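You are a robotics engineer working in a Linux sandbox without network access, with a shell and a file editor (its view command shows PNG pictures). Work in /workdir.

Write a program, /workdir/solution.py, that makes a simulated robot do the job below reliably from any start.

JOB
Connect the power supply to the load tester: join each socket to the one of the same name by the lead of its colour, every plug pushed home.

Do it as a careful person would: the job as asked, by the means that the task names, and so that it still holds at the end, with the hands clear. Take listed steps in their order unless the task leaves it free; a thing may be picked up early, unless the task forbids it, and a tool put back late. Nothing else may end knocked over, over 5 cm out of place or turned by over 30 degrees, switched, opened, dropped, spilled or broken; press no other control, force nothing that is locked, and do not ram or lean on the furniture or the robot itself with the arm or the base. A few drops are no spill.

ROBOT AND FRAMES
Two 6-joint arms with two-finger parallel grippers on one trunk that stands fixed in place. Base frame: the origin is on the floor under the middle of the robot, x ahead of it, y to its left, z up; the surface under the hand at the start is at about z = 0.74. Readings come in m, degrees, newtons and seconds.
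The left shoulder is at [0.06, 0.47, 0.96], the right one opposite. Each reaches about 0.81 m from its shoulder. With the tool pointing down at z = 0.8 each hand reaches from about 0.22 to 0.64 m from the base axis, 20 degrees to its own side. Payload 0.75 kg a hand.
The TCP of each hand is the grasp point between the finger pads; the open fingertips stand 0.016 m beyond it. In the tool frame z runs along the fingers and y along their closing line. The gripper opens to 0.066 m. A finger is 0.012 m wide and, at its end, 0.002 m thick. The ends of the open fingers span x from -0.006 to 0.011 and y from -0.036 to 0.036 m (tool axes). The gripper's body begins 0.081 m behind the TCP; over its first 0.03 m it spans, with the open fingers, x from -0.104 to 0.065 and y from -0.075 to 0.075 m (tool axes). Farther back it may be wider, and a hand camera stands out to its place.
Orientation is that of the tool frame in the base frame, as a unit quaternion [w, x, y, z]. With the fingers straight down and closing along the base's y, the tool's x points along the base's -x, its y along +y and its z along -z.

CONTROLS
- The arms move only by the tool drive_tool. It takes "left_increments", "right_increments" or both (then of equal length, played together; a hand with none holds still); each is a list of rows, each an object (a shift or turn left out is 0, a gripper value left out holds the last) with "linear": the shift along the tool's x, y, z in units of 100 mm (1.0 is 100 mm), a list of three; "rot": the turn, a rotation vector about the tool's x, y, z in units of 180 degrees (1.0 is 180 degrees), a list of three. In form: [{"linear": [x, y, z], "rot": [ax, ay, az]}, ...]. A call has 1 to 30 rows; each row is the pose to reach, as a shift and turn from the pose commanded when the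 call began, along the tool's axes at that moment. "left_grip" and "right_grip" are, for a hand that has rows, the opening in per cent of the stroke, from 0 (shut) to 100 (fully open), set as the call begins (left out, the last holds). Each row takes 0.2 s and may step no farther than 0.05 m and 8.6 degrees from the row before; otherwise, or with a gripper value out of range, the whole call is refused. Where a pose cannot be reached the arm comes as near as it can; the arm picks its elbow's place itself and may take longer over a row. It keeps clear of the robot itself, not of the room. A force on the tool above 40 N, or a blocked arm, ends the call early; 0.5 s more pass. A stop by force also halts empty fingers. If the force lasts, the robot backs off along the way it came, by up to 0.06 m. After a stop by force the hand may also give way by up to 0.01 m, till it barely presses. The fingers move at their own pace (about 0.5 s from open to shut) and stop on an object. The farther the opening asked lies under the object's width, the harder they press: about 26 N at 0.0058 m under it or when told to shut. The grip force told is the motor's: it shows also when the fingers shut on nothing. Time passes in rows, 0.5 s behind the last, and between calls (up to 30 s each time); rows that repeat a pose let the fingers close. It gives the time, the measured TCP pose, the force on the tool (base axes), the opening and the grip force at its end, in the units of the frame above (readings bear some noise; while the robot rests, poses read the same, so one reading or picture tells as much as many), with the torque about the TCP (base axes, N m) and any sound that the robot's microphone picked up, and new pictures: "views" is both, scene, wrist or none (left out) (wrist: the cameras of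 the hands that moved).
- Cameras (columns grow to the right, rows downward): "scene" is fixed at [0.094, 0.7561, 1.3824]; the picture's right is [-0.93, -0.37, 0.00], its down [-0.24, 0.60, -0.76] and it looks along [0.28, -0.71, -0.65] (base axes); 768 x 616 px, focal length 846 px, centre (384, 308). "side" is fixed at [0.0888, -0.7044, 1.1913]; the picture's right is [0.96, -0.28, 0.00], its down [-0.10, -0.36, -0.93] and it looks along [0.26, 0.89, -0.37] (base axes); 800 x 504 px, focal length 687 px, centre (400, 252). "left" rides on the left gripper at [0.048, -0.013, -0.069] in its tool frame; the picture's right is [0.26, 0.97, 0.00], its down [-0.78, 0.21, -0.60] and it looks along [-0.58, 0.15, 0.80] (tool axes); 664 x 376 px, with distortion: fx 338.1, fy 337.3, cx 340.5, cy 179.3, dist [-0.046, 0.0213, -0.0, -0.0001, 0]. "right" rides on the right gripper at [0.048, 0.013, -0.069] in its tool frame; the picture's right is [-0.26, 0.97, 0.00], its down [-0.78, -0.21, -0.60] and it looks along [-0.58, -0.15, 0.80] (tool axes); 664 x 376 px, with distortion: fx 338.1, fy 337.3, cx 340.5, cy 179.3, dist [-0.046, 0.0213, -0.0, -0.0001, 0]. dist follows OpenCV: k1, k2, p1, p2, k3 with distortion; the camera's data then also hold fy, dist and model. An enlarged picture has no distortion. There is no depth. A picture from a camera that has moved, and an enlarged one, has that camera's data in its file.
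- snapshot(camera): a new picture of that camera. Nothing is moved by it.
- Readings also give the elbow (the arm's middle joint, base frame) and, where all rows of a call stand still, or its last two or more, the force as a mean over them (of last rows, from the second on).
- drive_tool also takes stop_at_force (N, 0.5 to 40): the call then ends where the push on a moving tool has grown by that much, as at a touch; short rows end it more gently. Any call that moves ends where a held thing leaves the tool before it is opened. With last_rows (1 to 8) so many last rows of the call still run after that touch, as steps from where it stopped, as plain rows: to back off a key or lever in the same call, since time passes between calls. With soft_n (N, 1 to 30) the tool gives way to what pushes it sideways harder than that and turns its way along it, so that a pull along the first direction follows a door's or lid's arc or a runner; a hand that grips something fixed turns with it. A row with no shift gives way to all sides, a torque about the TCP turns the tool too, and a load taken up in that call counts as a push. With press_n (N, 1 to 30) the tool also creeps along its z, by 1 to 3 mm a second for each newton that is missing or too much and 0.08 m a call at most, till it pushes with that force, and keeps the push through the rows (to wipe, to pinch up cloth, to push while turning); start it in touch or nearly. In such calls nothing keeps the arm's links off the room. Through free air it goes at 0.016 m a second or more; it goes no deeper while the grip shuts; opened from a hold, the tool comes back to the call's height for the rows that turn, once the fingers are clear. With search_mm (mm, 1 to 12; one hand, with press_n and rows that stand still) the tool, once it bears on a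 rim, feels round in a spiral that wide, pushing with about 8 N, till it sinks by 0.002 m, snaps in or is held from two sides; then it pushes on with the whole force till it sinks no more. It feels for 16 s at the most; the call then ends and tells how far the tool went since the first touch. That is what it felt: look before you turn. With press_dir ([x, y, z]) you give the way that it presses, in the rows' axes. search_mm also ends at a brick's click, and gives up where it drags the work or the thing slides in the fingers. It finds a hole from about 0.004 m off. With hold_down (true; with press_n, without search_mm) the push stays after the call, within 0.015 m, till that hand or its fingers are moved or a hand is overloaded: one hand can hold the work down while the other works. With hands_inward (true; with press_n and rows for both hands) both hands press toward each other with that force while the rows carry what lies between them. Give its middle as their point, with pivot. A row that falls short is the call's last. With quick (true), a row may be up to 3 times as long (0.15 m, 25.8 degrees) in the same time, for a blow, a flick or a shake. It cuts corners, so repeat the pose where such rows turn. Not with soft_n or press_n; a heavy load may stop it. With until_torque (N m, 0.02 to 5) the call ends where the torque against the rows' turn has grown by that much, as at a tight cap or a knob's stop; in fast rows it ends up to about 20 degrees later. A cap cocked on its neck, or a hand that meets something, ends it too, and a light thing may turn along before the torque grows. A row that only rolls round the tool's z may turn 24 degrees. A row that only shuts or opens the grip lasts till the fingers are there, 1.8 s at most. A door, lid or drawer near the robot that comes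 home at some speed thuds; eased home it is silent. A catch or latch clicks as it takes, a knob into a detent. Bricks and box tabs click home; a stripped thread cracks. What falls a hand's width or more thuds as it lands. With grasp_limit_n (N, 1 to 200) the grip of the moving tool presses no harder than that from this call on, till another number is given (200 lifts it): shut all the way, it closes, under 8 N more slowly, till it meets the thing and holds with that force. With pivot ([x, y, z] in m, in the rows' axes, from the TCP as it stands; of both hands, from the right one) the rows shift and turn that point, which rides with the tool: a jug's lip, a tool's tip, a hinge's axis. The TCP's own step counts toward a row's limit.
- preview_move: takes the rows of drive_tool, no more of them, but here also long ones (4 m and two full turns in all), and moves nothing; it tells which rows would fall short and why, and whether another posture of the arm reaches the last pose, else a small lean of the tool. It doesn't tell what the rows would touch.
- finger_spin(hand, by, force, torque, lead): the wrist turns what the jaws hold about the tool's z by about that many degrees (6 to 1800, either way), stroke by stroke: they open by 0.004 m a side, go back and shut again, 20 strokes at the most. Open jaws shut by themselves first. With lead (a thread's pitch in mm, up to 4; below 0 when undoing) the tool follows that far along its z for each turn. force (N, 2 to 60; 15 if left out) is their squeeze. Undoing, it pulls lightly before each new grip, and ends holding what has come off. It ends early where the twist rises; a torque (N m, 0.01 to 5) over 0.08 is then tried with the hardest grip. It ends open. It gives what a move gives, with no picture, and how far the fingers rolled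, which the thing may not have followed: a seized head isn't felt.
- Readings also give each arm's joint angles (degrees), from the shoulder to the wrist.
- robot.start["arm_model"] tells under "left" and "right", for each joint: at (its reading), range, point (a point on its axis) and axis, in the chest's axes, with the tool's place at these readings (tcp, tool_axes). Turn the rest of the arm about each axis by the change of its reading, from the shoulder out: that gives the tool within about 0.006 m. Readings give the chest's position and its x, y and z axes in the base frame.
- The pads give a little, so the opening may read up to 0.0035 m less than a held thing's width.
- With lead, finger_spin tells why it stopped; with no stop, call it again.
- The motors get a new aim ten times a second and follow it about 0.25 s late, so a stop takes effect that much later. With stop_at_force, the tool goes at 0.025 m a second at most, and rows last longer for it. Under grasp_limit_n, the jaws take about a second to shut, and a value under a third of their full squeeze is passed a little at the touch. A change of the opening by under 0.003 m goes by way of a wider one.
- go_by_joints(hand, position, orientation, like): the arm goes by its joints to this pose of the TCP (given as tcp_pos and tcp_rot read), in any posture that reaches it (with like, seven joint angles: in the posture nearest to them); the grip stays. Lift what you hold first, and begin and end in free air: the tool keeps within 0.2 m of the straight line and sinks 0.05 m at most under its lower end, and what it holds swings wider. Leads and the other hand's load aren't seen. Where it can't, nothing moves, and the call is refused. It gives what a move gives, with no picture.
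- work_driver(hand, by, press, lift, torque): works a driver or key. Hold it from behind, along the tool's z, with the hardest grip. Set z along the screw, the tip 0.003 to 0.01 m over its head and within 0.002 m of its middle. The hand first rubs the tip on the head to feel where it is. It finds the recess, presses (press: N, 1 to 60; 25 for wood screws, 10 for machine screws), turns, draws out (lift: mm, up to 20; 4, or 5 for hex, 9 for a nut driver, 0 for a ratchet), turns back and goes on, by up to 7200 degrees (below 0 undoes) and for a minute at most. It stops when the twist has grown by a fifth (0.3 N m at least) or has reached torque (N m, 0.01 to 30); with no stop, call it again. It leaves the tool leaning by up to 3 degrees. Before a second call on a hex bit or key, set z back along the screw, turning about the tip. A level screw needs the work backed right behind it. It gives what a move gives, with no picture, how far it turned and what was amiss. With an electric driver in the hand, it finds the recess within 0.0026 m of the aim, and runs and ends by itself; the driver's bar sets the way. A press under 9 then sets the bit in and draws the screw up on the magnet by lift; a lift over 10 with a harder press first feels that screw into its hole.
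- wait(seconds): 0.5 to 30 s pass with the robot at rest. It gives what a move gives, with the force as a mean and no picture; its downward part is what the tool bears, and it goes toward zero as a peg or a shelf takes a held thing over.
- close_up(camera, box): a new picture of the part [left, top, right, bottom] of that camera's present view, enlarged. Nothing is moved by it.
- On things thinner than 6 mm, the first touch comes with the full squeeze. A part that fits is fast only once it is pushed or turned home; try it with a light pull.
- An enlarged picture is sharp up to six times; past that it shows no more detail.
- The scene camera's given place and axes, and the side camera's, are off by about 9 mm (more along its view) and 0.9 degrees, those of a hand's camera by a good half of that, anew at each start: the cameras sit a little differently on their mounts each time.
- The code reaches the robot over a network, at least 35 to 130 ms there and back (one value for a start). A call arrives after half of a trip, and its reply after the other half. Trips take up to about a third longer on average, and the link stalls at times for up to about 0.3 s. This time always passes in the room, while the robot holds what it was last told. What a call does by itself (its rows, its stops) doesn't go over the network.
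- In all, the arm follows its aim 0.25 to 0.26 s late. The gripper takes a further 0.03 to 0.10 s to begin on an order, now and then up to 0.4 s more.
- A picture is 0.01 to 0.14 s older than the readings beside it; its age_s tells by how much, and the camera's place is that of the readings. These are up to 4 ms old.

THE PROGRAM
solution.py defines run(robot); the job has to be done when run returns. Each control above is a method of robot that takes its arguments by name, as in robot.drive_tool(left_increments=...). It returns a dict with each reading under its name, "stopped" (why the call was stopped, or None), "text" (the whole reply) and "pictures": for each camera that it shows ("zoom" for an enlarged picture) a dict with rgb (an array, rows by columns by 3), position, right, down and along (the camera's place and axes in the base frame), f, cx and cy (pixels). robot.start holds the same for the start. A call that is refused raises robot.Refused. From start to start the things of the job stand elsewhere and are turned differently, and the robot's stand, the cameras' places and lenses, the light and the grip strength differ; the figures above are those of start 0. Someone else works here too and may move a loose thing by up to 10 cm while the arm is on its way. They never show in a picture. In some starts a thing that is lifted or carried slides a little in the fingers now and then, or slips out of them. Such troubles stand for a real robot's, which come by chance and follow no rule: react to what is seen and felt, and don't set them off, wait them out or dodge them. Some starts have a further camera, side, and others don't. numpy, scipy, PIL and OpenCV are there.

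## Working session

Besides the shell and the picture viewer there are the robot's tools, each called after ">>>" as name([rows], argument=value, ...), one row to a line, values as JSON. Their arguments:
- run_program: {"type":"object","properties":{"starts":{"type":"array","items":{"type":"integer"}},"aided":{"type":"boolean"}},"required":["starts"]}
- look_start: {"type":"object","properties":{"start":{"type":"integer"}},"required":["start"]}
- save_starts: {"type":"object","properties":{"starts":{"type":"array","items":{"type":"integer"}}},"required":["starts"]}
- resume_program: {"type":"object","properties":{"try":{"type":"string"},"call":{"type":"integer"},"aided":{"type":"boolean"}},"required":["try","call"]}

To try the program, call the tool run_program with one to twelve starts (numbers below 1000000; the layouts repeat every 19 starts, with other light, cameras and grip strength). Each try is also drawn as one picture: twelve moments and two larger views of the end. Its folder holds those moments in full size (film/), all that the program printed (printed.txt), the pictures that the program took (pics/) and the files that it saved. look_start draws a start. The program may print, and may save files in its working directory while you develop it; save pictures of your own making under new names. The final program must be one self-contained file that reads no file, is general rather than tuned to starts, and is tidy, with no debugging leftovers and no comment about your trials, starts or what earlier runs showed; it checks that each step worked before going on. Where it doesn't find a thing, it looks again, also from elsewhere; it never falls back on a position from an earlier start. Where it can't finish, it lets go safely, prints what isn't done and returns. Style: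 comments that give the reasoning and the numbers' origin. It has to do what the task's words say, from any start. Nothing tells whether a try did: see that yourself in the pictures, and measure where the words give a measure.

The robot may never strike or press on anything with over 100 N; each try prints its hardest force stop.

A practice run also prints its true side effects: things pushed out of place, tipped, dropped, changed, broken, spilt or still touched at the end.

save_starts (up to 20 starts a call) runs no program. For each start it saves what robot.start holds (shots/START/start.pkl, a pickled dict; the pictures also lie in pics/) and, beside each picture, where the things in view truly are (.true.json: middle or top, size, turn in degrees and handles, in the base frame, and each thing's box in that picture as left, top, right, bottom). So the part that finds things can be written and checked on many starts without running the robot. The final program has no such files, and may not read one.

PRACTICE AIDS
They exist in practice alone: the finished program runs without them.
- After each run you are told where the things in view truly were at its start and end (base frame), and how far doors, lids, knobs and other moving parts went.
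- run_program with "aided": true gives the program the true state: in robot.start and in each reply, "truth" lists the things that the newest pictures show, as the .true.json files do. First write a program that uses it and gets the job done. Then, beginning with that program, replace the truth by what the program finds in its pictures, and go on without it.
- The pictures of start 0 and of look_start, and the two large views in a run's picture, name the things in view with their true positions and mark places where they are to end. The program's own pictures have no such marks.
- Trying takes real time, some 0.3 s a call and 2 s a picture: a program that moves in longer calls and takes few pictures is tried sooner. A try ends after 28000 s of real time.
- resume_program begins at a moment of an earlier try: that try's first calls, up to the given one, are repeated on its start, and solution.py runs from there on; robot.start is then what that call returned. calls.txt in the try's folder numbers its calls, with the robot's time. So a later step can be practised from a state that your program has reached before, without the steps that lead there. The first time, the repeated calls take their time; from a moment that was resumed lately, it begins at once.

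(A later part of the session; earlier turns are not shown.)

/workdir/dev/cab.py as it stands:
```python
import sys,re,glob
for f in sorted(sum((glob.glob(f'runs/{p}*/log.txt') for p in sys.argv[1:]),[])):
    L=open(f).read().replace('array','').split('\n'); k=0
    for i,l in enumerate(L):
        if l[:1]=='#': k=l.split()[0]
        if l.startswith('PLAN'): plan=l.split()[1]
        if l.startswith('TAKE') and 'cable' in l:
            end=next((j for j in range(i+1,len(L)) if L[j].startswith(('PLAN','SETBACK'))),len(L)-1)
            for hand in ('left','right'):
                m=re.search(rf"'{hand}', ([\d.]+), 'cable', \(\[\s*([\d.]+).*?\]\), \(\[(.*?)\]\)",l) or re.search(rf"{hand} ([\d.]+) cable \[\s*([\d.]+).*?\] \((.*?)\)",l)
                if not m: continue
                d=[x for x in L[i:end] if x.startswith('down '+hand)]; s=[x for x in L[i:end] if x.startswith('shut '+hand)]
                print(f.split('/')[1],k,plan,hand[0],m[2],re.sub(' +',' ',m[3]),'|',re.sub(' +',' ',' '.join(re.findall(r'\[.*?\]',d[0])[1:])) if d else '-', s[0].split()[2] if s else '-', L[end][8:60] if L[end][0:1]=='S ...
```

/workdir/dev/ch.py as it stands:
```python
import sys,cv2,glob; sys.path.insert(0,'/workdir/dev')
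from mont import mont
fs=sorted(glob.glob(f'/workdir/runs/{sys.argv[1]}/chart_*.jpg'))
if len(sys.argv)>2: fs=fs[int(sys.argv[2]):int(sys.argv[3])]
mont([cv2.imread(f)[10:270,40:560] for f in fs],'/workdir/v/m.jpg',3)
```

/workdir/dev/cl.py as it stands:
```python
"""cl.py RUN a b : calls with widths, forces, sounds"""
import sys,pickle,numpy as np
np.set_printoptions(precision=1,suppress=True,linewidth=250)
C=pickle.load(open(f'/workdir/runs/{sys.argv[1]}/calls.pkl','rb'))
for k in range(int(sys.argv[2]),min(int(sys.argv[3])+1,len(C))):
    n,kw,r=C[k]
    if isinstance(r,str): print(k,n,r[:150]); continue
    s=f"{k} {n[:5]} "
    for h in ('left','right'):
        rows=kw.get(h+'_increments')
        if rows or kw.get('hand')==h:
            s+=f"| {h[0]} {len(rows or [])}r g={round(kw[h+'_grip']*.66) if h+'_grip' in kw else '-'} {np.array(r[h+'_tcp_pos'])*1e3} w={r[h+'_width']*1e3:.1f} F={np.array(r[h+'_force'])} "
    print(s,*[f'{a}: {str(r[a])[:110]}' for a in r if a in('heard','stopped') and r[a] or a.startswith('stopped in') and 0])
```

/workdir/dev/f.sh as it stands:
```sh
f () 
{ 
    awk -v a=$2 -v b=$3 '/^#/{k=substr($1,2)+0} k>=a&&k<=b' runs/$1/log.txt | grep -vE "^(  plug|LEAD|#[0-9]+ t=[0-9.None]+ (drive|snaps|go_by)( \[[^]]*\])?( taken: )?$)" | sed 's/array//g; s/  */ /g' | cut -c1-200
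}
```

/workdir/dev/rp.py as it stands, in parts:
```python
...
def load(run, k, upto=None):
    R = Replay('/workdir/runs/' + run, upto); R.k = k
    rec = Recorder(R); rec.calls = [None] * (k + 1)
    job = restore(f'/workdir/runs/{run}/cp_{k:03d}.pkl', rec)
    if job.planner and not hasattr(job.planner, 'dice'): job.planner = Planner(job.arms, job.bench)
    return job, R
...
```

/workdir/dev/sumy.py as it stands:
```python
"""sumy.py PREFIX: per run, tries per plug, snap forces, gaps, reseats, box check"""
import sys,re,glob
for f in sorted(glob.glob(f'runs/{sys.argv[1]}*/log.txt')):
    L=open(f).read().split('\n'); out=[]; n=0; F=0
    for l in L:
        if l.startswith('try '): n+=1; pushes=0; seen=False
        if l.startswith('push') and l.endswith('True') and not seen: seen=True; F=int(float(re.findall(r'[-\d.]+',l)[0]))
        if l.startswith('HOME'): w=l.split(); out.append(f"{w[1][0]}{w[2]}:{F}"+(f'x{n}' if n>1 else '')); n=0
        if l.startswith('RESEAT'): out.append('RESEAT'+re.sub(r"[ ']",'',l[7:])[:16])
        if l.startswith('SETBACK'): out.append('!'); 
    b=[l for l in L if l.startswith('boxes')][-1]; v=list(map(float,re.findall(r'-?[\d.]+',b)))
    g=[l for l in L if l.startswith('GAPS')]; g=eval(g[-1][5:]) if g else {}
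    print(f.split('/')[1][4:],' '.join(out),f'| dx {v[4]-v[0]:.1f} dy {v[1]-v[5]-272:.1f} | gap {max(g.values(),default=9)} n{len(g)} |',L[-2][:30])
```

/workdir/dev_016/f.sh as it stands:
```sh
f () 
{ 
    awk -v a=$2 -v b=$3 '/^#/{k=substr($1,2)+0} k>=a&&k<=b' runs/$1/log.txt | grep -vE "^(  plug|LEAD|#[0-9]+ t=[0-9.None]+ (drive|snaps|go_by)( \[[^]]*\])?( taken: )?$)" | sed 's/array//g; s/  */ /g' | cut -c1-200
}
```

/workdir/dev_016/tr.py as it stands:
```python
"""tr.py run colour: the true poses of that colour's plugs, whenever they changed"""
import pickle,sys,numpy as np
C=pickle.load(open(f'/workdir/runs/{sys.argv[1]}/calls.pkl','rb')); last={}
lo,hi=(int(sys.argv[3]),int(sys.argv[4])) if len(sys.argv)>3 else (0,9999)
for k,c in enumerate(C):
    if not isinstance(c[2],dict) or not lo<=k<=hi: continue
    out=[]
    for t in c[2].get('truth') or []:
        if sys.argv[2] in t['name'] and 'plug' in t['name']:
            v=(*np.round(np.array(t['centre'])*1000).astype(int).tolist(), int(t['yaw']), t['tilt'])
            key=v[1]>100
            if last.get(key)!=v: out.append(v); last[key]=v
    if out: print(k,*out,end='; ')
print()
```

View /workdir/v/m.jpg

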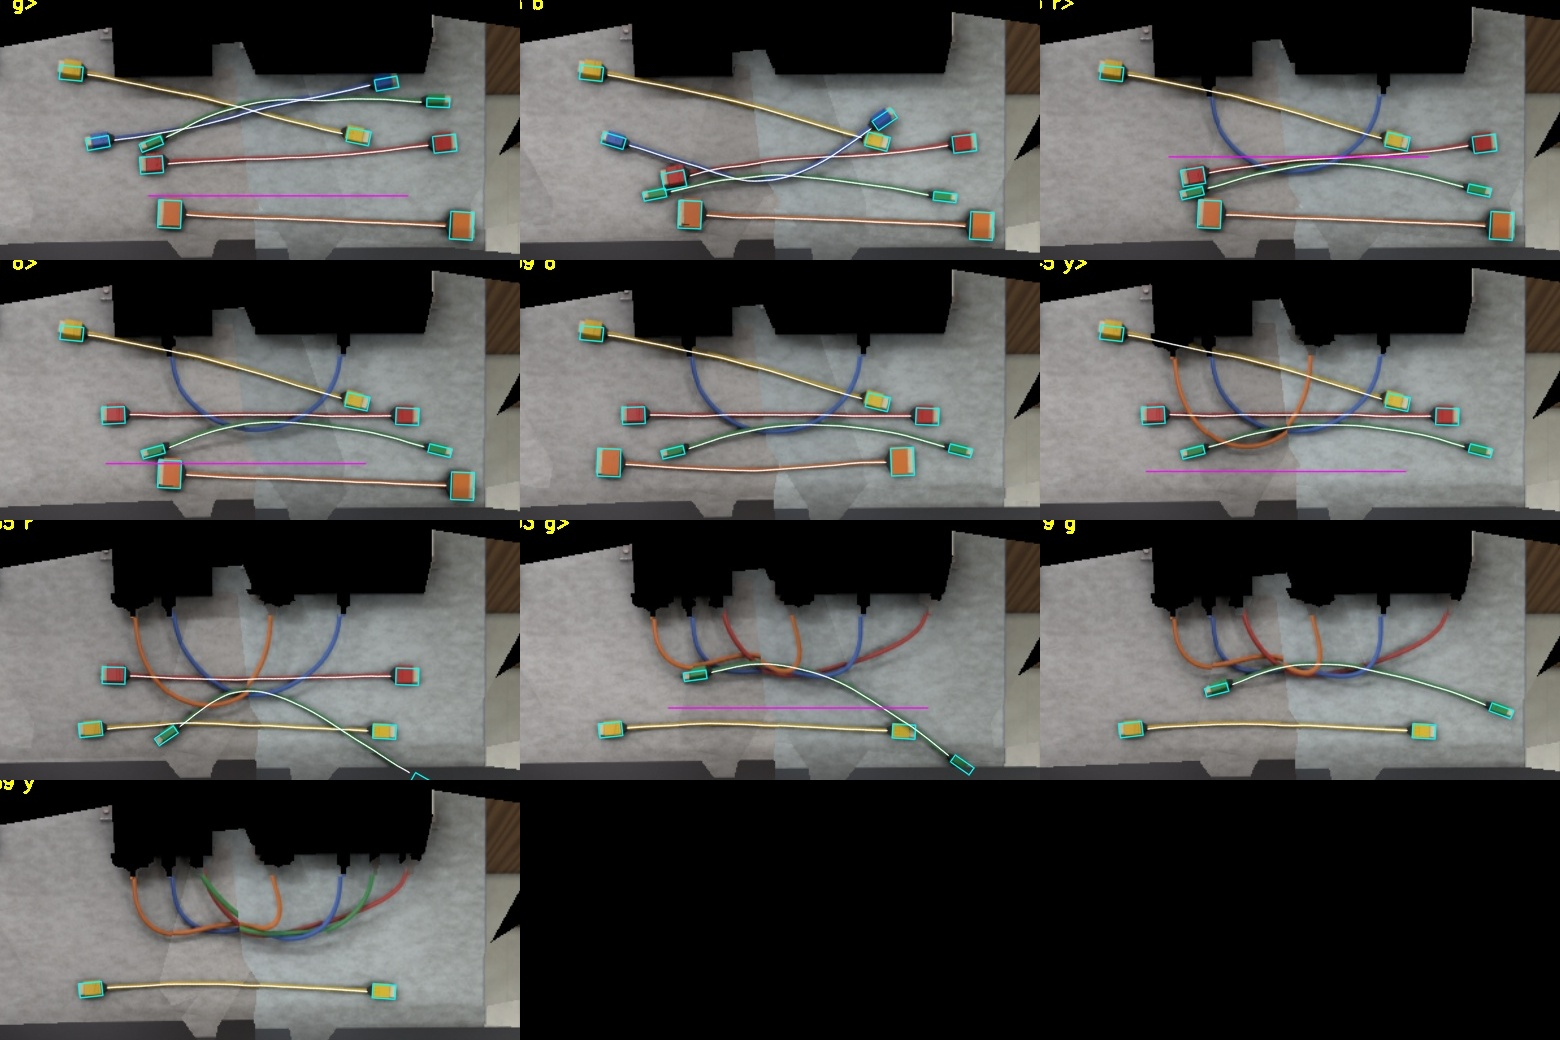

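>>> run_program(starts=[14,15,16,17,18,22], aided=true)

```text
start 14: the program ran to its end; ended at 733 s after 292 calls; force stops 0; side effects: none; picture: runs/020_start14/film.png
truly, at the start (base frame, m): orange test lead middle [0.29, 0.06, 0.744]; orange block plug middle [0.296, 0.281, 0.746], turned -2.0 degrees; orange block plug middle [0.284, -0.16, 0.746], turned 178.0 degrees; blue test lead middle [0.357, 0.086, 0.744]; blue block plug middle [0.354, 0.307, 0.746], turned 1.0 degrees; blue block plug middle [0.36, -0.134, 0.746], turned -179.0 degrees; red test lead middle [0.374, -0.003, 0.745]; red block plug middle [0.337, 0.214, 0.747], turned 17.0 degrees; red block plug middle [0.395, -0.223, 0.746], turned -174.0 degrees; yellow test lead middle [0.416, 0.089, 0.744]; yellow block plug middle [0.4, 0.309, 0.746], turned 6.0 degrees; yellow block plug middle [0.444, -0.13, 0.746], turned -167.0 degrees; green test lead middle [0.485, 0.044, 0.744]; green block plug middle [0.461, 0.263, 0.746], turned 6.0 degrees; green block plug middle [0.508, -0.176, 0.746], turned -174.0 degrees
truly, at the end (base frame, m): orange test lead middle [0.401, 0.132, 0.754]; orange block plug middle [0.507, 0.241, 0.766], turned -90.0 degrees; orange block plug middle [0.507, 0.023, 0.768], turned -90.0 degrees; blue test lead middle [0.412, 0.054, 0.753]; blue block plug middle [0.507, 0.189, 0.766], turned -90.0 degrees; blue block plug middle [0.507, -0.081, 0.768], turned -90.0 degrees; red test lead middle [0.427, -0.017, 0.762]; red block plug middle [0.507, 0.143, 0.766], turned -90.0 degrees; red block plug middle [0.507, -0.177, 0.768], turned -90.0 degrees; yellow test lead middle [0.407, 0.089, 0.769]; yellow block plug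 middle [0.507, 0.209, 0.802], turned -90.0 degrees; yellow block plug middle [0.507, -0.033, 0.768], turned -90.0 degrees; green test lead middle [0.418, 0.019, 0.776]; green block plug middle [0.507, 0.165, 0.802], turned -90.0 degrees; green block plug middle [0.507, -0.127, 0.768], turned -90.0 degrees; one key cap middle [0.55, 0.488, 0.754], turned -90.0 degrees
All ten plugs are home.
o>@20 r>@36 g>@55 b@75 o@113 o+@142 y@170 r@211 g@249 t 732.8

start 15: the program ran to its end; ended at 1218 s after 437 calls; force stops 1, the hardest at 40 N; side effects: none; picture: runs/020_start15/film.png
truly, at the start (base frame, m): orange test lead middle [0.228, 0.118, 0.744]; orange block plug middle [0.234, 0.339, 0.746], turned -1.0 degrees; orange block plug middle [0.222, -0.103, 0.746], turned 179.0 degrees; blue test lead middle [0.321, 0.217, 0.744]; blue block plug middle [0.332, 0.438, 0.746], turned -4.0 degrees; blue block plug middle [0.316, -0.004, 0.746], turned -179.0 degrees; red test lead middle [0.305, 0.077, 0.744]; red block plug middle [0.321, 0.297, 0.752], turned -6.0 degrees; red block plug middle [0.293, -0.144, 0.746], turned 176.0 degrees; yellow test lead middle [0.428, 0.144, 0.746]; yellow block plug middle [0.458, 0.362, 0.746], turned -2.0 degrees; yellow block plug middle [0.363, -0.066, 0.747], turned 157.0 degrees; green test lead middle [0.413, 0.084, 0.744]; green block plug middle [0.391, 0.304, 0.746], turned 4.0 degrees; green block plug middle [0.428, -0.136, 0.746], turned -178.0 degrees; one key cap middle [0.5, 0.588, 0.754], turned -90.0 degrees
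truly, at the end (base frame, m): orange test lead middle [0.351, 0.232, 0.761]; orange block plug middle [0.457, 0.341, 0.767], turned -90.0 degrees; orange block plug middle [0.457, 0.123, 0.769], turned -90.0 degrees; blue test lead middle [0.362, 0.154, 0.754]; blue block plug middle [0.457, 0.289, 0.766], turned -90.0 degrees; blue block plug middle [0.457, 0.019, 0.768], turned -90.0 degrees; red test lead middle [0.378, 0.083, 0.755]; red block plug middle [0.457, 0.243, 0.766], turned -90.0 degrees; red block plug middle [0.457, -0.077, 0.768], turned -90.0 degrees; yellow test lead middle [0.355, 0.188, 0.775]; yellow block plug middle [0.457, 0.309, 0.802], turned -90.0 degrees; yellow block plug middle [0.457, 0.067, 0.768], turned -90.0 degrees; green test lead middle [0.369, 0.12, 0.769]; green block plug middle [0.457, 0.265, 0.802], turned -90.0 degrees; green block plug middle [0.457, -0.027, 0.768], turned -90.0 degrees; one key cap middle [0.5, 0.588, 0.754], turned -90.0 degrees
Setback: stopped in row 16 (left hand): the force on the tool passed its limit at 40 N (the readings are from after the stop); the commanded pose is now the measured one.
Setback: stopped in row 4 (left hand): the held thing left the tool; the commanded pose is now the measured one.
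Setback: the left hand has no proper hold on the green lead.
Setback: stopped in row 4 (right hand): the held thing left the tool; the commanded pose is now the measured one.
All ten plugs are home.
y>@21 !28 r>@34 b>@51 b>@69 y>@86 !92 y>@104 g>@122 !132 g>@142 r@160 b@197 o>@235 g@251 o@292 !300 o@312 o+@345 y@373 y+@408 t 1218.2

start 16: the program ran to its end; ended at 816 s after 316 calls; force stops 0; side effects: none; picture: runs/020_start16/film.png
truly, at the start (base frame, m): orange test lead middle [0.27, 0.179, 0.744]; orange block plug middle [0.264, 0.4, 0.746], turned 2.0 degrees; orange block plug middle [0.276, -0.042, 0.746], turned -178.0 degrees; blue test lead middle [0.343, 0.181, 0.746]; blue block plug middle [0.313, 0.399, 0.746], turned 6.0 degrees; blue block plug middle [0.399, -0.032, 0.755], turned -158.0 degrees; red test lead middle [0.363, 0.052, 0.744]; red block plug middle [0.374, 0.272, 0.746], turned -3.0 degrees; red block plug middle [0.342, -0.168, 0.746], turned 173.0 degrees; yellow test lead middle [0.408, 0.147, 0.744]; yellow block plug middle [0.414, 0.368, 0.746], turned -2.0 degrees; yellow block plug middle [0.401, -0.074, 0.746], turned 178.0 degrees; green test lead middle [0.455, 0.099, 0.744]; green block plug middle [0.466, 0.32, 0.746], turned -3.0 degrees; green block plug middle [0.444, -0.121, 0.746], turned 177.0 degrees
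truly, at the end (base frame, m): orange test lead middle [0.401, 0.232, 0.761]; orange block plug middle [0.507, 0.341, 0.767], turned -90.0 degrees; orange block plug middle [0.507, 0.123, 0.769], turned -90.0 degrees; blue test lead middle [0.411, 0.153, 0.753]; blue block plug middle [0.507, 0.289, 0.766], turned -89.0 degrees; blue block plug middle [0.507, 0.019, 0.768], turned -90.0 degrees; red test lead middle [0.426, 0.083, 0.759]; red block plug middle [0.507, 0.243, 0.766], turned -88.0 degrees; red block plug middle [0.507, -0.077, 0.768], turned -91.0 degrees; yellow test lead middle [0.406, 0.189, 0.774]; yellow block plug middle [0.507, 0.309, 0.802], turned -90.0 degrees; yellow block plug middle [0.507, 0.067, 0.768], turned -90.0 degrees; green test lead middle [0.419, 0.12, 0.77]; green block plug middle [0.507, 0.265, 0.802], turned -90.0 degrees; green block plug middle [0.507, -0.027, 0.768], turned -91.0 degrees; key drying rack middle [0.596, 0.63, 0.746], turned -90.0 degrees
Setback: stopped in row 5 (left hand): the held thing left the tool; the commanded pose is now the measured one.
All ten plugs are home.
g>@21 b@39 o>@70 !77 b+@89 r@118 g@155 o@197 o+@227 y@254 y+@288 t 816.0

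start 17: the program ran to its end; ended at 793 s after 315 calls; force stops 0; side effects: none; picture: runs/020_start17/film.png
truly, at the start (base frame, m): orange test lead middle [0.228, -0.103, 0.744]; orange block plug middle [0.218, 0.118, 0.746], turned -3.0 degrees; orange block plug middle [0.24, -0.323, 0.746], turned 178.0 degrees; blue test lead middle [0.277, -0.05, 0.745]; blue block plug middle [0.296, 0.166, 0.746], turned 5.0 degrees; blue block plug middle [0.201, -0.255, 0.747], turned 153.0 degrees; red test lead middle [0.334, -0.11, 0.744]; red block plug middle [0.317, 0.11, 0.746], turned 6.0 degrees; red block plug middle [0.363, -0.329, 0.746], turned -167.0 degrees; yellow test lead middle [0.378, -0.02, 0.744]; yellow block plug middle [0.384, 0.201, 0.746], turned -3.0 degrees; yellow block plug middle [0.386, -0.241, 0.746], turned -176.0 degrees; green test lead middle [0.436, -0.089, 0.744]; green block plug middle [0.411, 0.131, 0.746], turned 6.0 degrees; green block plug middle [0.46, -0.308, 0.746], turned -174.0 degrees
truly, at the end (base frame, m): orange test lead middle [0.351, 0.032, 0.761]; orange block plug middle [0.457, 0.141, 0.766], turned -90.0 degrees; orange block plug middle [0.457, -0.077, 0.768], turned -90.0 degrees; blue test lead middle [0.362, -0.046, 0.753]; blue block plug middle [0.457, 0.089, 0.766], turned -89.0 degrees; blue block plug middle [0.457, -0.181, 0.768], turned -91.0 degrees; red test lead middle [0.377, -0.117, 0.758]; red block plug middle [0.457, 0.043, 0.766], turned -89.0 degrees; red block plug middle [0.457, -0.277, 0.768], turned -90.0 degrees; yellow test lead middle [0.356, -0.011, 0.775]; yellow block plug middle [0.457, 0.109, 0.802], turned -90.0 degrees; yellow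 block plug middle [0.457, -0.133, 0.768], turned -90.0 degrees; green test lead middle [0.37, -0.08, 0.769]; green block plug middle [0.457, 0.065, 0.802], turned -89.0 degrees; green block plug middle [0.457, -0.227, 0.768], turned -91.0 degrees; one key cap middle [0.5, 0.388, 0.754], turned -90.0 degrees
Setback: the green lead is not where it was.
All ten plugs are home.
b>@21 g>@40 b@57 y>@94 r@113 o>@149 g@166 !170 g@174 o@217 y@254 t 793.0

start 18: the program ran to its end; ended at 743 s after 298 calls; force stops 0; side effects: none; picture: runs/020_start18/film.png
truly, at the start (base frame, m): orange test lead middle [0.3, -0.086, 0.744]; orange block plug middle [0.309, 0.134, 0.746], turned -2.0 degrees; orange block plug middle [0.291, -0.307, 0.746], turned 178.0 degrees; blue test lead middle [0.331, 0.053, 0.744]; blue block plug middle [0.354, 0.273, 0.746], turned -6.0 degrees; blue block plug middle [0.309, -0.167, 0.746], turned 174.0 degrees; red test lead middle [0.393, -0.086, 0.744]; red block plug middle [0.378, 0.134, 0.746], turned 4.0 degrees; red block plug middle [0.408, -0.307, 0.746], turned -176.0 degrees; yellow test lead middle [0.427, 0.026, 0.744]; yellow block plug middle [0.434, 0.247, 0.746], turned -2.0 degrees; yellow block plug middle [0.419, -0.195, 0.746], turned 178.0 degrees; green test lead middle [0.486, -0.082, 0.744]; green block plug middle [0.495, 0.139, 0.746], turned -2.0 degrees; green block plug middle [0.477, -0.303, 0.746], turned 178.0 degrees
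truly, at the end (base frame, m): orange test lead middle [0.401, 0.081, 0.76]; orange block plug middle [0.507, 0.191, 0.767], turned -90.0 degrees; orange block plug middle [0.507, -0.027, 0.768], turned -90.0 degrees; blue test lead middle [0.412, 0.004, 0.753]; blue block plug middle [0.507, 0.139, 0.766], turned -89.0 degrees; blue block plug middle [0.507, -0.131, 0.768], turned -90.0 degrees; red test lead middle [0.427, -0.067, 0.759]; red block plug middle [0.507, 0.093, 0.766], turned -89.0 degrees; red block plug middle [0.507, -0.227, 0.768], turned -90.0 degrees; yellow test lead middle [0.406, 0.039, 0.774]; yellow block plug middle [0.507, 0.159, 0.802], turned -90.0 degrees; yellow block plug middle [0.507, -0.083, 0.768], turned -90.0 degrees; green test lead middle [0.419, -0.031, 0.769]; green block plug middle [0.507, 0.114, 0.801], turned -87.0 degrees; green block plug middle [0.507, -0.177, 0.768], turned -90.0 degrees; key drying rack middle [0.596, 0.48, 0.746], turned -90.0 degrees
Setback: the left hand has no proper hold on the blue lead.
All ten plugs are home.
y>@21 b>@41 g>@59 b@77 !87 b@97 r@137 g@177 o@215 y@255 t 743.1

start 22: the program ran to its end; ended at 939 s after 348 calls; force stops 0; side effects: none; picture: runs/020_start22/film.png
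truly, at the start (base frame, m): orange test lead middle [0.222, -0.028, 0.744]; orange block plug middle [0.231, 0.193, 0.746], turned -3.0 degrees; orange block plug middle [0.215, -0.249, 0.746], turned 175.0 degrees; blue test lead middle [0.258, 0.062, 0.746]; blue block plug middle [0.31, 0.277, 0.746], turned -9.0 degrees; blue block plug middle [0.19, -0.147, 0.747], turned 161.0 degrees; red test lead middle [0.397, 0.137, 0.744]; red block plug middle [0.465, 0.347, 0.746], turned -16.0 degrees; red block plug middle [0.333, -0.075, 0.746], turned 167.0 degrees; yellow test lead middle [0.408, 0.035, 0.746]; yellow block plug middle [0.334, 0.243, 0.747], turned 24.0 degrees; yellow block plug middle [0.451, -0.181, 0.746], turned -174.0 degrees; green test lead middle [0.373, -0.026, 0.744]; green block plug middle [0.443, 0.182, 0.746], turned -24.0 degrees; green block plug middle [0.339, -0.243, 0.746], turned 176.0 degrees
truly, at the end (base frame, m): orange test lead middle [0.351, 0.132, 0.761]; orange block plug middle [0.457, 0.241, 0.767], turned -90.0 degrees; orange block plug middle [0.457, 0.023, 0.768], turned -90.0 degrees; blue test lead middle [0.361, 0.054, 0.754]; blue block plug middle [0.457, 0.189, 0.766], turned -89.0 degrees; blue block plug middle [0.457, -0.081, 0.768], turned -91.0 degrees; red test lead middle [0.377, -0.016, 0.76]; red block plug middle [0.457, 0.143, 0.766], turned -90.0 degrees; red block plug middle [0.457, -0.177, 0.768], turned -91.0 degrees; yellow test lead middle [0.356, 0.088, 0.774]; yellow block plug middle [0.457, 0.209, 0.802], turned -90.0 degrees; yellow block plug middle [0.457, -0.033, 0.768], turned -90.0 degrees; green test lead middle [0.369, 0.019, 0.769]; green block plug middle [0.457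, 0.165, 0.802], turned -89.0 degrees; green block plug middle [0.457, -0.127, 0.768], turned -90.0 degrees; one key cap middle [0.5, 0.488, 0.754], turned -90.0 degrees
Setback: the left hand has no proper hold on the yellow lead.
Setback: left hand out of reach, approached as far as the arm can.
All ten plugs are home.
y>@21 !29 y>@41 b>@59 y>@76 r>@94 g>@112 b@129 r@166 g@202 o>@242 !248 o>@254 o@270 y@307 t 939.4
```

```bash
cd /workdir; source dev/f.sh; python3 dev/sumy.py 020; python3 dev/cab.py 020; f 020_start15 21 34 | grep -v "stops so far"| cut -c1-170; python3 dev/cl.py 020_start15 21 33; python3 dev/ch.py 020_start15
```

```text
start14 b0:13 b1:11 o0:13 o1:11 y0:11 y1:13 r0:13 r1:13 g0:13 g1:11 | dx -0.5 dy -0.2 | gap 0.6 n10 | real 1215s, in calls 803s, cal
start15 ! ! ! r0:11 r1:11 b0:11 b1:11 g0:11 g1:13 ! o0:13 o1:13 y0:11 y1:11 | dx -1.4 dy -0.3 | gap 0.6 n10 | real 1836s, in calls 1081s, ca
start16 b0:11 ! b1:11 r0:11 r1:13 g0:13 g1:11 o0:13 o1:11 y0:11 y1:11 | dx 3.1 dy -0.3 | gap 1.5 n10 | real 1243s, in calls 857s, cal
start17 b0:11 b1:13 r0:11 r1:11 ! g0:13 g1:11 o0:11 o1:13 y0:11 y1:11 RESEAT(red,1)3.70.0016 | dx 1.4 dy -0.3 | gap 0.8 n10 | real 1353s, in calls 833s, cal
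start18 ! b0:13 b1:11 r0:13 r1:11 g0:11 g1:11 o0:13 o1:11 y0:11 y1:13 | dx 3.8 dy -0.3 | gap 1.2 n10 | real 1233s, in calls 771s, cal
start22 ! b0:11 b1:13 r0:13 r1:11 g0:11 g1:13 ! o0:13 o1:13 y0:13 y1:11 | dx 0.8 dy -0.5 | gap 1.0 n10 | real 1557s, in calls 910s, cal
020_start14 #55 g> r 56. 6, -24, 180 | [ 503. -120.8 743.6] [-7.5 -5.4 8.4] 5.2 
020_start15 #21 y> l 76. 6, -35, 0 | - - stopped in row 16 (left hand): the force on the tool
020_start15 #86 y> l 96. -12, 24, 180 | [457.1 259.6 745.8] [-16.3 4.8 21.7] 4.6 stopped in row 4 (left hand): the held thing left th
020_start15 #86 y> r 36. 6, 0, 180 | [381.3 -36.8 741. ] [-1.2 -0.4 0.6] 4.5 stopped in row 4 (left hand): the held thing left th
020_start15 #104 y> l 36. 6, -24, 0 | [460.3 318.2 745.6] [-18.8 6.6 23.5] 4.5 
020_start15 #104 y> r 56. 6, 0, 0 | [371.7 -20.7 739.4] [0.2 0.6 0.1] 4.6 
020_start15 #142 g> l 36. 6, -12, 0 | [406.8 260.5 743.4] [-7.7 3.8 13.2] 4.6 
020_start15 #142 g> r 36. 6, 0, 0 | [ 431.2 -109.3 739.5] [0.7 0. 0.5] 4.3 
020_start15 #235 o> l 36. 6, 18, 0 | [241.7 301. 743. ] [ 2.4 2.2 19. ] 4.7 
020_start15 #235 o> r 36. 6, -18, 0 | [226. -69.6 741.9] [ 1.1 -0.9 9.8] 5.0 
020_start15 #312 o r 36. -12, 0, 0 | [ 269.4 -100.7 740.2] [-3. -3.9 5.6] 4.1 
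020_start16 #39 b r 56. -12, 0, 0 | [371.1 17.5 741.6] [-2.1 -2. 0.5] 4.2 
020_start17 #21 b> r 36. 6, -18, 0 | [ 215.2 -224.2 740.1] [ 1.4 -0.6 5.4] 5.1 
020_start17 #40 g> r 96. 6, 18, 0 | [ 448.4 -214. 741.2] [-5.1 -4. 8.2] 5.3 
020_start17 #94 y> r 36. 6, 0, 0 | [ 383.1 -206.8 739.8] [0.3 1.1 0.1] 4.7 
020_start17 #149 o> l 36. 6, 24, 0 | [217.5 79.3 743. ] [2.2 1.1 6.4] 5.3 
020_start17 #149 o> r 36. 6, -12, 0 | [ 240. -285.8 740.1] [-0.7 0.1 0.6] 4.8 
020_start18 #21 y> r 36. 6, 0, 0 | [ 430.8 -148.1 742.3] [-2.7 -0.6 0.7] 4.8 
020_start18 #41 b> r 96. 6, 0, 0 | [326.5 -64.3 738.6] [-0.7 -1.5 5.8] 4.6 
020_start18 #59 g> l 56. 6, -12, 0 | [499. 93.5 743. ] [-5.7 5.4 9.9] 4.6 
020_start22 #21 y> r 96. 6, 12, 0 | [441.4 -90. 741.2] [-3. -4.4 4.7] 5.6 the left hand has no proper hold on the yellow lead
020_start22 #41 y> l 36. 6, 0, 0 | [349.3 228.5 740.9] [ 0.2 -0.5 7.7] 4.7 
020_start22 #59 b> r 36. 6, -24, 0 | [ 200.2 -116.8 743.1] [ 0.9 -4. 13.4] 4.9 
020_start22 #94 r> r 36. 6, 0, 0 | [346.8 -37.5 742.1] [-0.5 1.6 1. ] 4.9 
020_start22 #112 g> l 76. 6, 0, 0 | [415.2 109.1 741. ] [-2.1 2.5 1.7] 5.1 
020_start22 #242 o> r 36. 6, -18, 0 | - - left hand out of reach, approached as far as the arm
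020_start22 #254 o> l 36. 6, 18, 0 | [236.9 153.1 743.1] [ 1.6 1.1 12.7] 4.9 
020_start22 #254 o> r 56. 6, -18, 0 | [ 219.8 -197. 741.6] [ 1.9 -2.5 10.9] 5.3 
PLAN y> 8.87 y> r> g> r o> b g o y [355. 367.4]
TAKE left 0.71 cable [76. 0. 6.5] (6, -35, 0) right 0.15 plug [2. 0. 2.] (24, 0, 180)
refit cable left 25 9.194319 [0. 0.3 0. 0. 0. 0.1]
refit right 2 [ 0.3 -2.3 -1.7 0.4 0.7 -2. ]
refit cable left 25 9.763353 [ 0. 0. 0. 0. 0. -0.2]
refit right 1 [-0.8 0. -0.6 -0.2 0.5 0.3]
SETBACK stopped in row 16 (left hand): the force on the tool passed its limit at 40 N (the readings are from after the stop); the commanded pose is now the measured one
PLAN r> 9.26 r> b> y> g> r b o> g o y [283. 307.4]
TAKE left 0.40 plug [ 2. 0. -1.6] (24, 0, 0) right 0.05 plug [2. 0. 2.] (12, 0, 0)
21 drive | l 8r g=0 [161.6 358.3 942. ] w=0.1 F=[ 0.8 -0.7  0.9] | r 8r g=0 [154.6 -35.  954.7] w=0.0 F=[1.1 4.  0.1] 
22 drive | l 30r g=29 [417.9 292.6 877.7] w=29.1 F=[-1.9  0.7  1.5] | r 30r g=44 [352.3 -82.4 870. ] w=44.9 F=[ 0.2 -1.2  0.4] 
23 drive | l 7r g=29 [424.8 289.  786. ] w=29.1 F=[ 0.4 -0.8  0.6] | r 7r g=44 [359.5 -89.2 806.4] w=44.9 F=[0.1 0.1 1.6] 
24 drive | l 6r g=- [440.2 289.8 766.1] w=29.1 F=[-1.7  1.5  2.2] | r 6r g=- [361.1 -78.2 779.1] w=44.9 F=[-1.  -1.7  1.5] 
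25 drive | l 13r g=15 [443.9 288.7 766. ] w=15.0 F=[-2.   1.3  0.8] | r 13r g=30 [363.  -72.8 779. ] w=30.7 F=[-1.  -0.7  1.8] 
26 drive | l 13r g=- [444.3 289.5 766.3] w=15.0 F=[ 1.9 -2.5 -1.1] | r 13r g=- [364.2 -75.  778.4] w=30.7 F=[ 0.5  1.2 -1. ] 
27 drive | l 13r g=- [442.  291.4 765. ] w=15.0 F=[ 1.9 -0.6 -2.4] | r 13r g=- [363.3 -76.2 777.5] w=30.7 F=[ 2.3  0.8 -0.6] 
28 drive | l 16r g=- [448.6 286.9 763.1] w=16.3 F=[0.9 0.  0.4] | r 16r g=- [364.9 -72.  763.1] w=30.7 F=[0.2 0.9 0.1]  stopped: stopped in row 16 (left hand): the force on the tool passed its limit at 40 N (the readings are from after the
29 drive | l 5r g=- [444.2 289.  869.8] w=16.3 F=[-0.4  0.8 -1.1] | r 5r g=- [362.  -72.1 867.6] w=30.7 F=[ 0.1  1.2 -2.9] 
30 go_by | l 0r g=- [444.9 288.2 873.7] w=16.3 F=[ 0.3 -0.3 -2.4] 
31 go_by | r 0r g=- [363.  -71.3 869.3] w=30.7 F=[ 0.1 -0.1 -1.4] 
32 drive | l 25r g=66 [185.4 298.5 958.1] w=65.9 F=[ 1.8 -2.  -0.1] | r 25r g=66 [182.9  24.2 964. ] w=65.7 F=[-1.4 -3.7 -1.3] 
33 drive | l 8r g=66 [229.6 378.1 957.1] w=65.9 F=[ 2.3 -0.9  0.2] | r 8r g=66 [232.2 -53.  967.5] w=65.7 F=[2.8 4.  0.1] 
```

View /workdir/v/m.jpg

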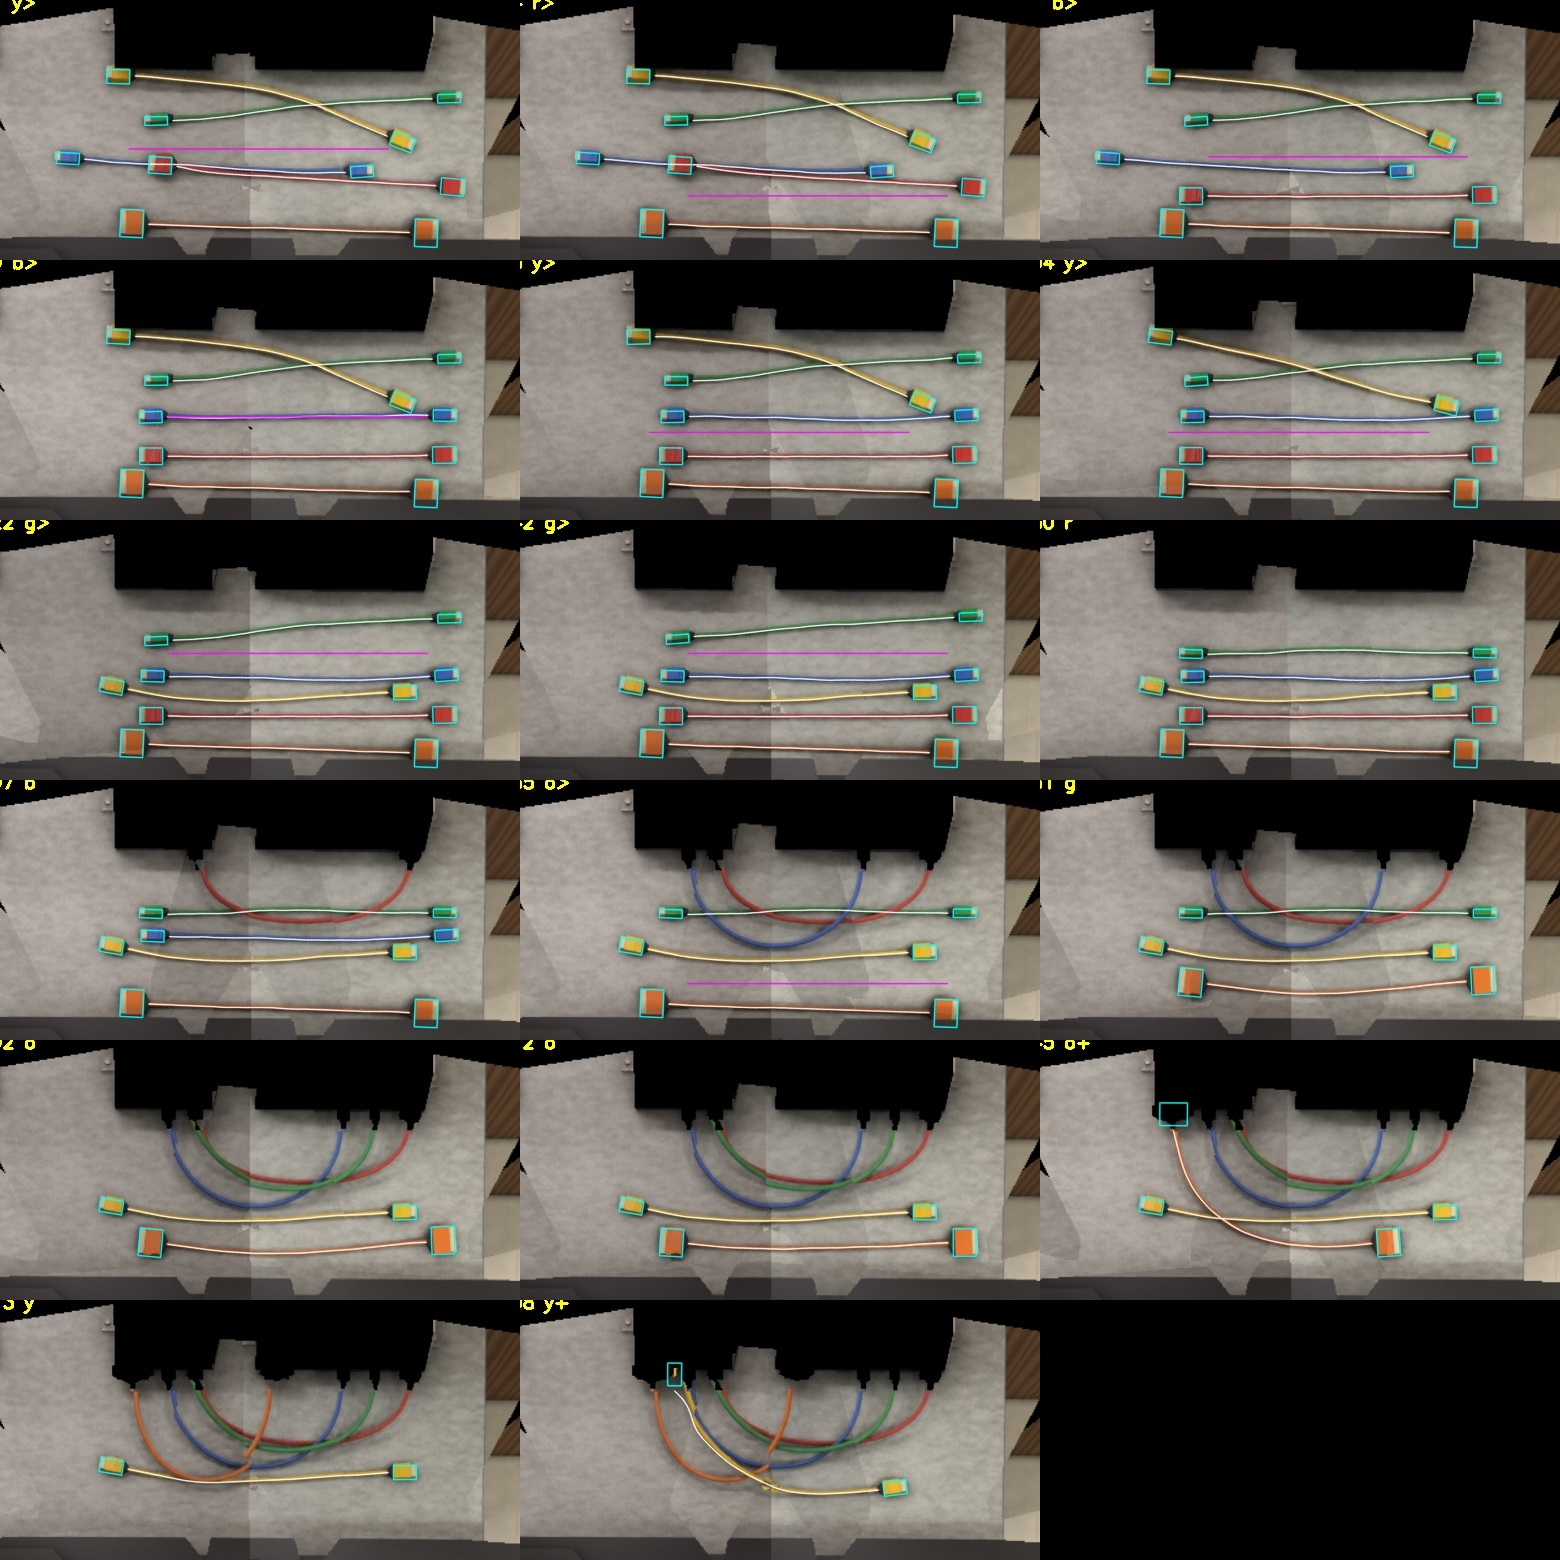

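```bash
cd /workdir; python3 - <<'E'
import pickle,numpy as np
C=pickle.load(open('runs/020_start15/calls.pkl','rb'))
print(C[0][2]['arm_model']['left']['range'])
for k in range(21,30):
    r=C[k][2]; print(k,r['left_joint angles'],[f'{a}: {v[:150]}' for a,v in r.items() if isinstance(v,str) and a not in('text','stopped')])
C=pickle.load(open('runs/020_start22/calls.pkl','rb'))
for k in range(242,250):
    r=C[k][2]; print(k,r['left_joint angles'],r['left_tcp_pos'],[f'{a}: {v[:250]}' for a,v in r.items() if isinstance(v,str) and a not in('text','stopped')])
E
source dev/f.sh; f 020_start22 242 249 | cut -c1-200
```

```text
[[-175.0, 175.0], [-104.0, 70.0], [0.0, 0.0], [2.0, 178.0], [-175.0, 175.0], [-105.0, 126.0], [-175.0, 175.0]]
21 [47.7, -36.4, 0.0, 144.9, 0.0, 72.5, 30.6] []
22 [38.3, 7.3, 0.0, 126.4, -51.3, 32.1, 161.2] []
23 [38.0, 23.3, 0.0, 128.1, -86.0, 24.3, 173.2] []
24 [36.4, 28.2, 0.0, 125.3, -92.3, 23.8, 172.4] []
25 [36.1, 28.5, 0.0, 124.8, -93.4, 23.5, 172.1] []
26 [36.0, 28.5, 0.0, 124.9, -94.2, 23.6, 173.0] []
27 [35.8, 28.3, 0.0, 125.2, -93.4, 23.3, 172.4] []
28 [35.8, 29.4, 0.0, 124.2, -96.6, 23.3, 171.8] ['stops so far: 1, the hardest at 40 N', 'stopped in row 16 (left hand): the force on the tool passed its limit at 40 N (the readings are from after the stop); the commanded pose is now the measured one']
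29 [35.9, 11.4, 0.0, 122.9, -54.0, 28.9, 125.8] ['stops so far: 1, the hardest at 40 N']
242 [69.6, -20.5, 0.0, 132.7, -2.9, 66.7, 55.5] [0.1498, 0.2554, 0.9489] []
243 [56.4, 28.4, 0.0, 103.9, 1.4, 68.3, 140.9] [0.2481, 0.179, 0.8064] []
244 [62.8, 26.5, 0.0, 114.1, -11.8, 51.0, 156.4] [0.2435, 0.1821, 0.7764] []
245 [62.8, 26.5, 0.0, 114.5, -11.3, 50.5, 156.5] [0.2416, 0.1829, 0.7751] []
246 [63.6, 26.2, 0.0, 115.3, -11.2, 50.3, 157.8] [0.2353, 0.184, 0.7744] []
247 [63.6, 26.2, 0.0, 115.3, -11.2, 50.2, 157.8] [0.2352, 0.1841, 0.7745] []
248 [60.9, 27.5, 0.0, 114.0, -11.6, 50.0, 154.7] [0.2521, 0.1877, 0.7698] ["left hand out of reach, approached as far as the arm can: row 3 (row 3: the arm would meet the robot's body; short by 0.005 m and 0.0 degrees)"]
249 [60.7, 16.4, 0.0, 111.3, -10.5, 64.3, 152.4] [0.2548, 0.1895, 0.8546] []
PLAN o> 1.55 o> o y [307. 238.6]
TAKE left 0.04 plug [2. 0. 2.] (12, 0, 0) right 0.37 cable [36. 0. 6.5] (6, -18, 0)
refit left 2 [ 1. -4.8 -9.2 -16.3 -0. -0.4]
refit cable right 19 7.617903 [ 0. -2.2 0. 0. 0. -3.2]
refit left 2 [-0.7 -0.1 0.5 0.5 0.2 0.5]
refit cable right 19 7.493172 [ 0. -0.4 0. 0. 0. -0.6]
#248 t=702.5 drive left hand out of reach, approached as far as the arm can: row 3 (row 3: the arm would meet the robot's body; short by 0.005 m and 0.0 degrees)
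SETBACK left hand out of reach, approached as far as the arm can
```

```bash
cd /workdir; source dev/f.sh; python3 dev/dist.py 020_start14 020_start15 020_start16 020_start17 020_start18 020_start22; f 020_start17 166 178 | grep -v inspect | cut -c1-170; python3 dev/tr.py 020_start17 green 150 180;  f 020_start17 292 315 | cut -c1-170 | grep -v "^inspect ('[^r]"; python3 dev/ch.py 020_start17
```

```text
020_start14
020_start15
020_start16
   r0 138:r/HOME+1=1
   b0 162:g/refit+3=1
   g1 308:y+/try+3=-1
020_start17
   r1 171:g/SETBACK+1=-2 179:g/refit+1=-4 185:g/refit+7=-6 186:g/shut+1=-9 190:g/shut+5=-11 299:y/refit+3=-13 300:y/shut+1=-1
   g0 203:g/HOME+3=1
020_start18
   g0 199:g/HOME+1=1 292:y/try+6=3
020_start22
   b0 189:r/socket+1=1
   g0 225:g/HOME+1=1
PLAN g 0.7 g o y None
GAPS {'b0': 0.1, 'r0': 0.3}
TAKE left 0.12 plug [2. 0. 2.] (12, -6, 0) right 0.06 plug [2. 0. 2.] (24, 0, 0)
refit left 2 [ 2. 0.2 -0.7 -0.1 -0.6 -0.7]
refit right 0 [0. 0. 0. 0. 0. 0.]
refit left 2 [ 1. -0.1 -0.7 0.1 -0.7 -0.4]
refit right 0 [0. 0. 0. 0. 0. 0.]
SETBACK the green lead is not where it was
PLAN g 1.18 g o y None
GAPS {'b0': 0.0, 'r0': 0.3}
TAKE left 0.37 plug [2. 0. 2.] (12, -6, 0) right 0.30 plug [2. 0. 2.] (24, 0, 0)
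refit left 2 [ 2.6 -0.3 -0.9 -0.6 -0.3 -0.4]
refit right 1 [-1.1 -1.5 -2.1 -6.9 0.8 -1.5]
refit left 2 [-0.1 0.1 0.3 0.2 -0. -0.1]
refit right 0 [0. 0. 0. 0. 0. 0.]
150 (411, 141, 746, -4, 90) (404, -301, 746, -178, 90); 
inspect ('red', 0) 58 92 1.0 [-1. -0.3 0.1 -0.3 0.1 0.3]
inspect ('red', 1) 75 127 1.0 [ -4.6 4.8 0.4 0.1 0.4 -12.2]
inspect ('red', 0) 55 83 1.0 [-0.9 -0.3 0.1 -0. -0. -0.4]
inspect ('red', 1) 62 63 0.89 [ -4.3 5.1 0. -0.3 -0. -12.2]
GAPS {'b0': 0.1, 'b1': 0.3, 'g0': 0.3, 'g1': 0.2, 'o0': 0.1, 'o1': 0.3, 'r0': 0.2, 'r1': 3.7, 'y0': 0.1, 'y1': 0.1}
RESEAT ('red', 1) 3.7 0.0016326530612244896
refit right 1 [ -3.2 5. 0.9 -0. -0.5 -11.7]
refit right 1 [ 0.6 0.5 -1.3 -0.5 -0.6 -0.9]
down right [-0. 0.5 -0.5 0.2 -0. -0.2] [ 449.6 -272.5 764.8] [-2.1 -1.7 1.6]
shut right 25.1 [ 0. -0.2 -0.4 0.2 0. 0. ]
push [7 0 0] [ 3.5 0.5 -0.7] [-8.9 -1.8 5.1] False
push [9. 0. 0.] [ 5.9 0.8 -0.6] [-13.7 -1.6 4.8] False
push [11. 0. 0.] [ 6.3 0.5 -0.9] [-15.2 -1.9 7.8] False
push [13. 0. 0.] [ 6.5 0.4 -0.9] [-20.2 -3.8 9.9] False
push [15. 0. 0.] [ 6.7 0.5 -1.3] [-26.3 -4.6 9.1] False
push [17. 0. 0.] [ 7. 0.3 -1.4] [-25.3 -4.3 7.2] False
push [19. 0. 0.] [ 7.3 0.4 -1.7] [-22.8 -2.6 9.8] False
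push [21. 0. 0.] [ 7.7 0.3 -1.5] [-25.4 -1.5 7.4] False
push [23. 0. 0.] [ 8.7 0.2 -1.4] [-27.5 -1.6 7.9] False
push [0 0 0] [ 7.8 0.8 -1.1] [0. 1.3 2.6] False
inspect ('red', 0) 57 92 1.0 [-1. -0.3 0.1 -0.2 0.1 0.5]
inspect ('red', 1) 73 92 1.0 [-1.6 1.1 -0. 0.1 0. -0.8]
inspect ('red', 0) 59 83 1.0 [-1. -0.2 0.1 -0. 0. -0.5]
inspect ('red', 1) 55 55 0.33 [-1.6 1.2 -0. -0.4 0.2 -1.3]
GAPS {'b0': 0.1, 'b1': 0.3, 'g0': 0.4, 'g1': 0.2, 'o0': 0.2, 'o1': 0.2, 'r0': 0.2, 'r1': 0.8, 'y0': 0.1, 'y1': 0.1}
real 1353s, in calls 833s, calls 316
```

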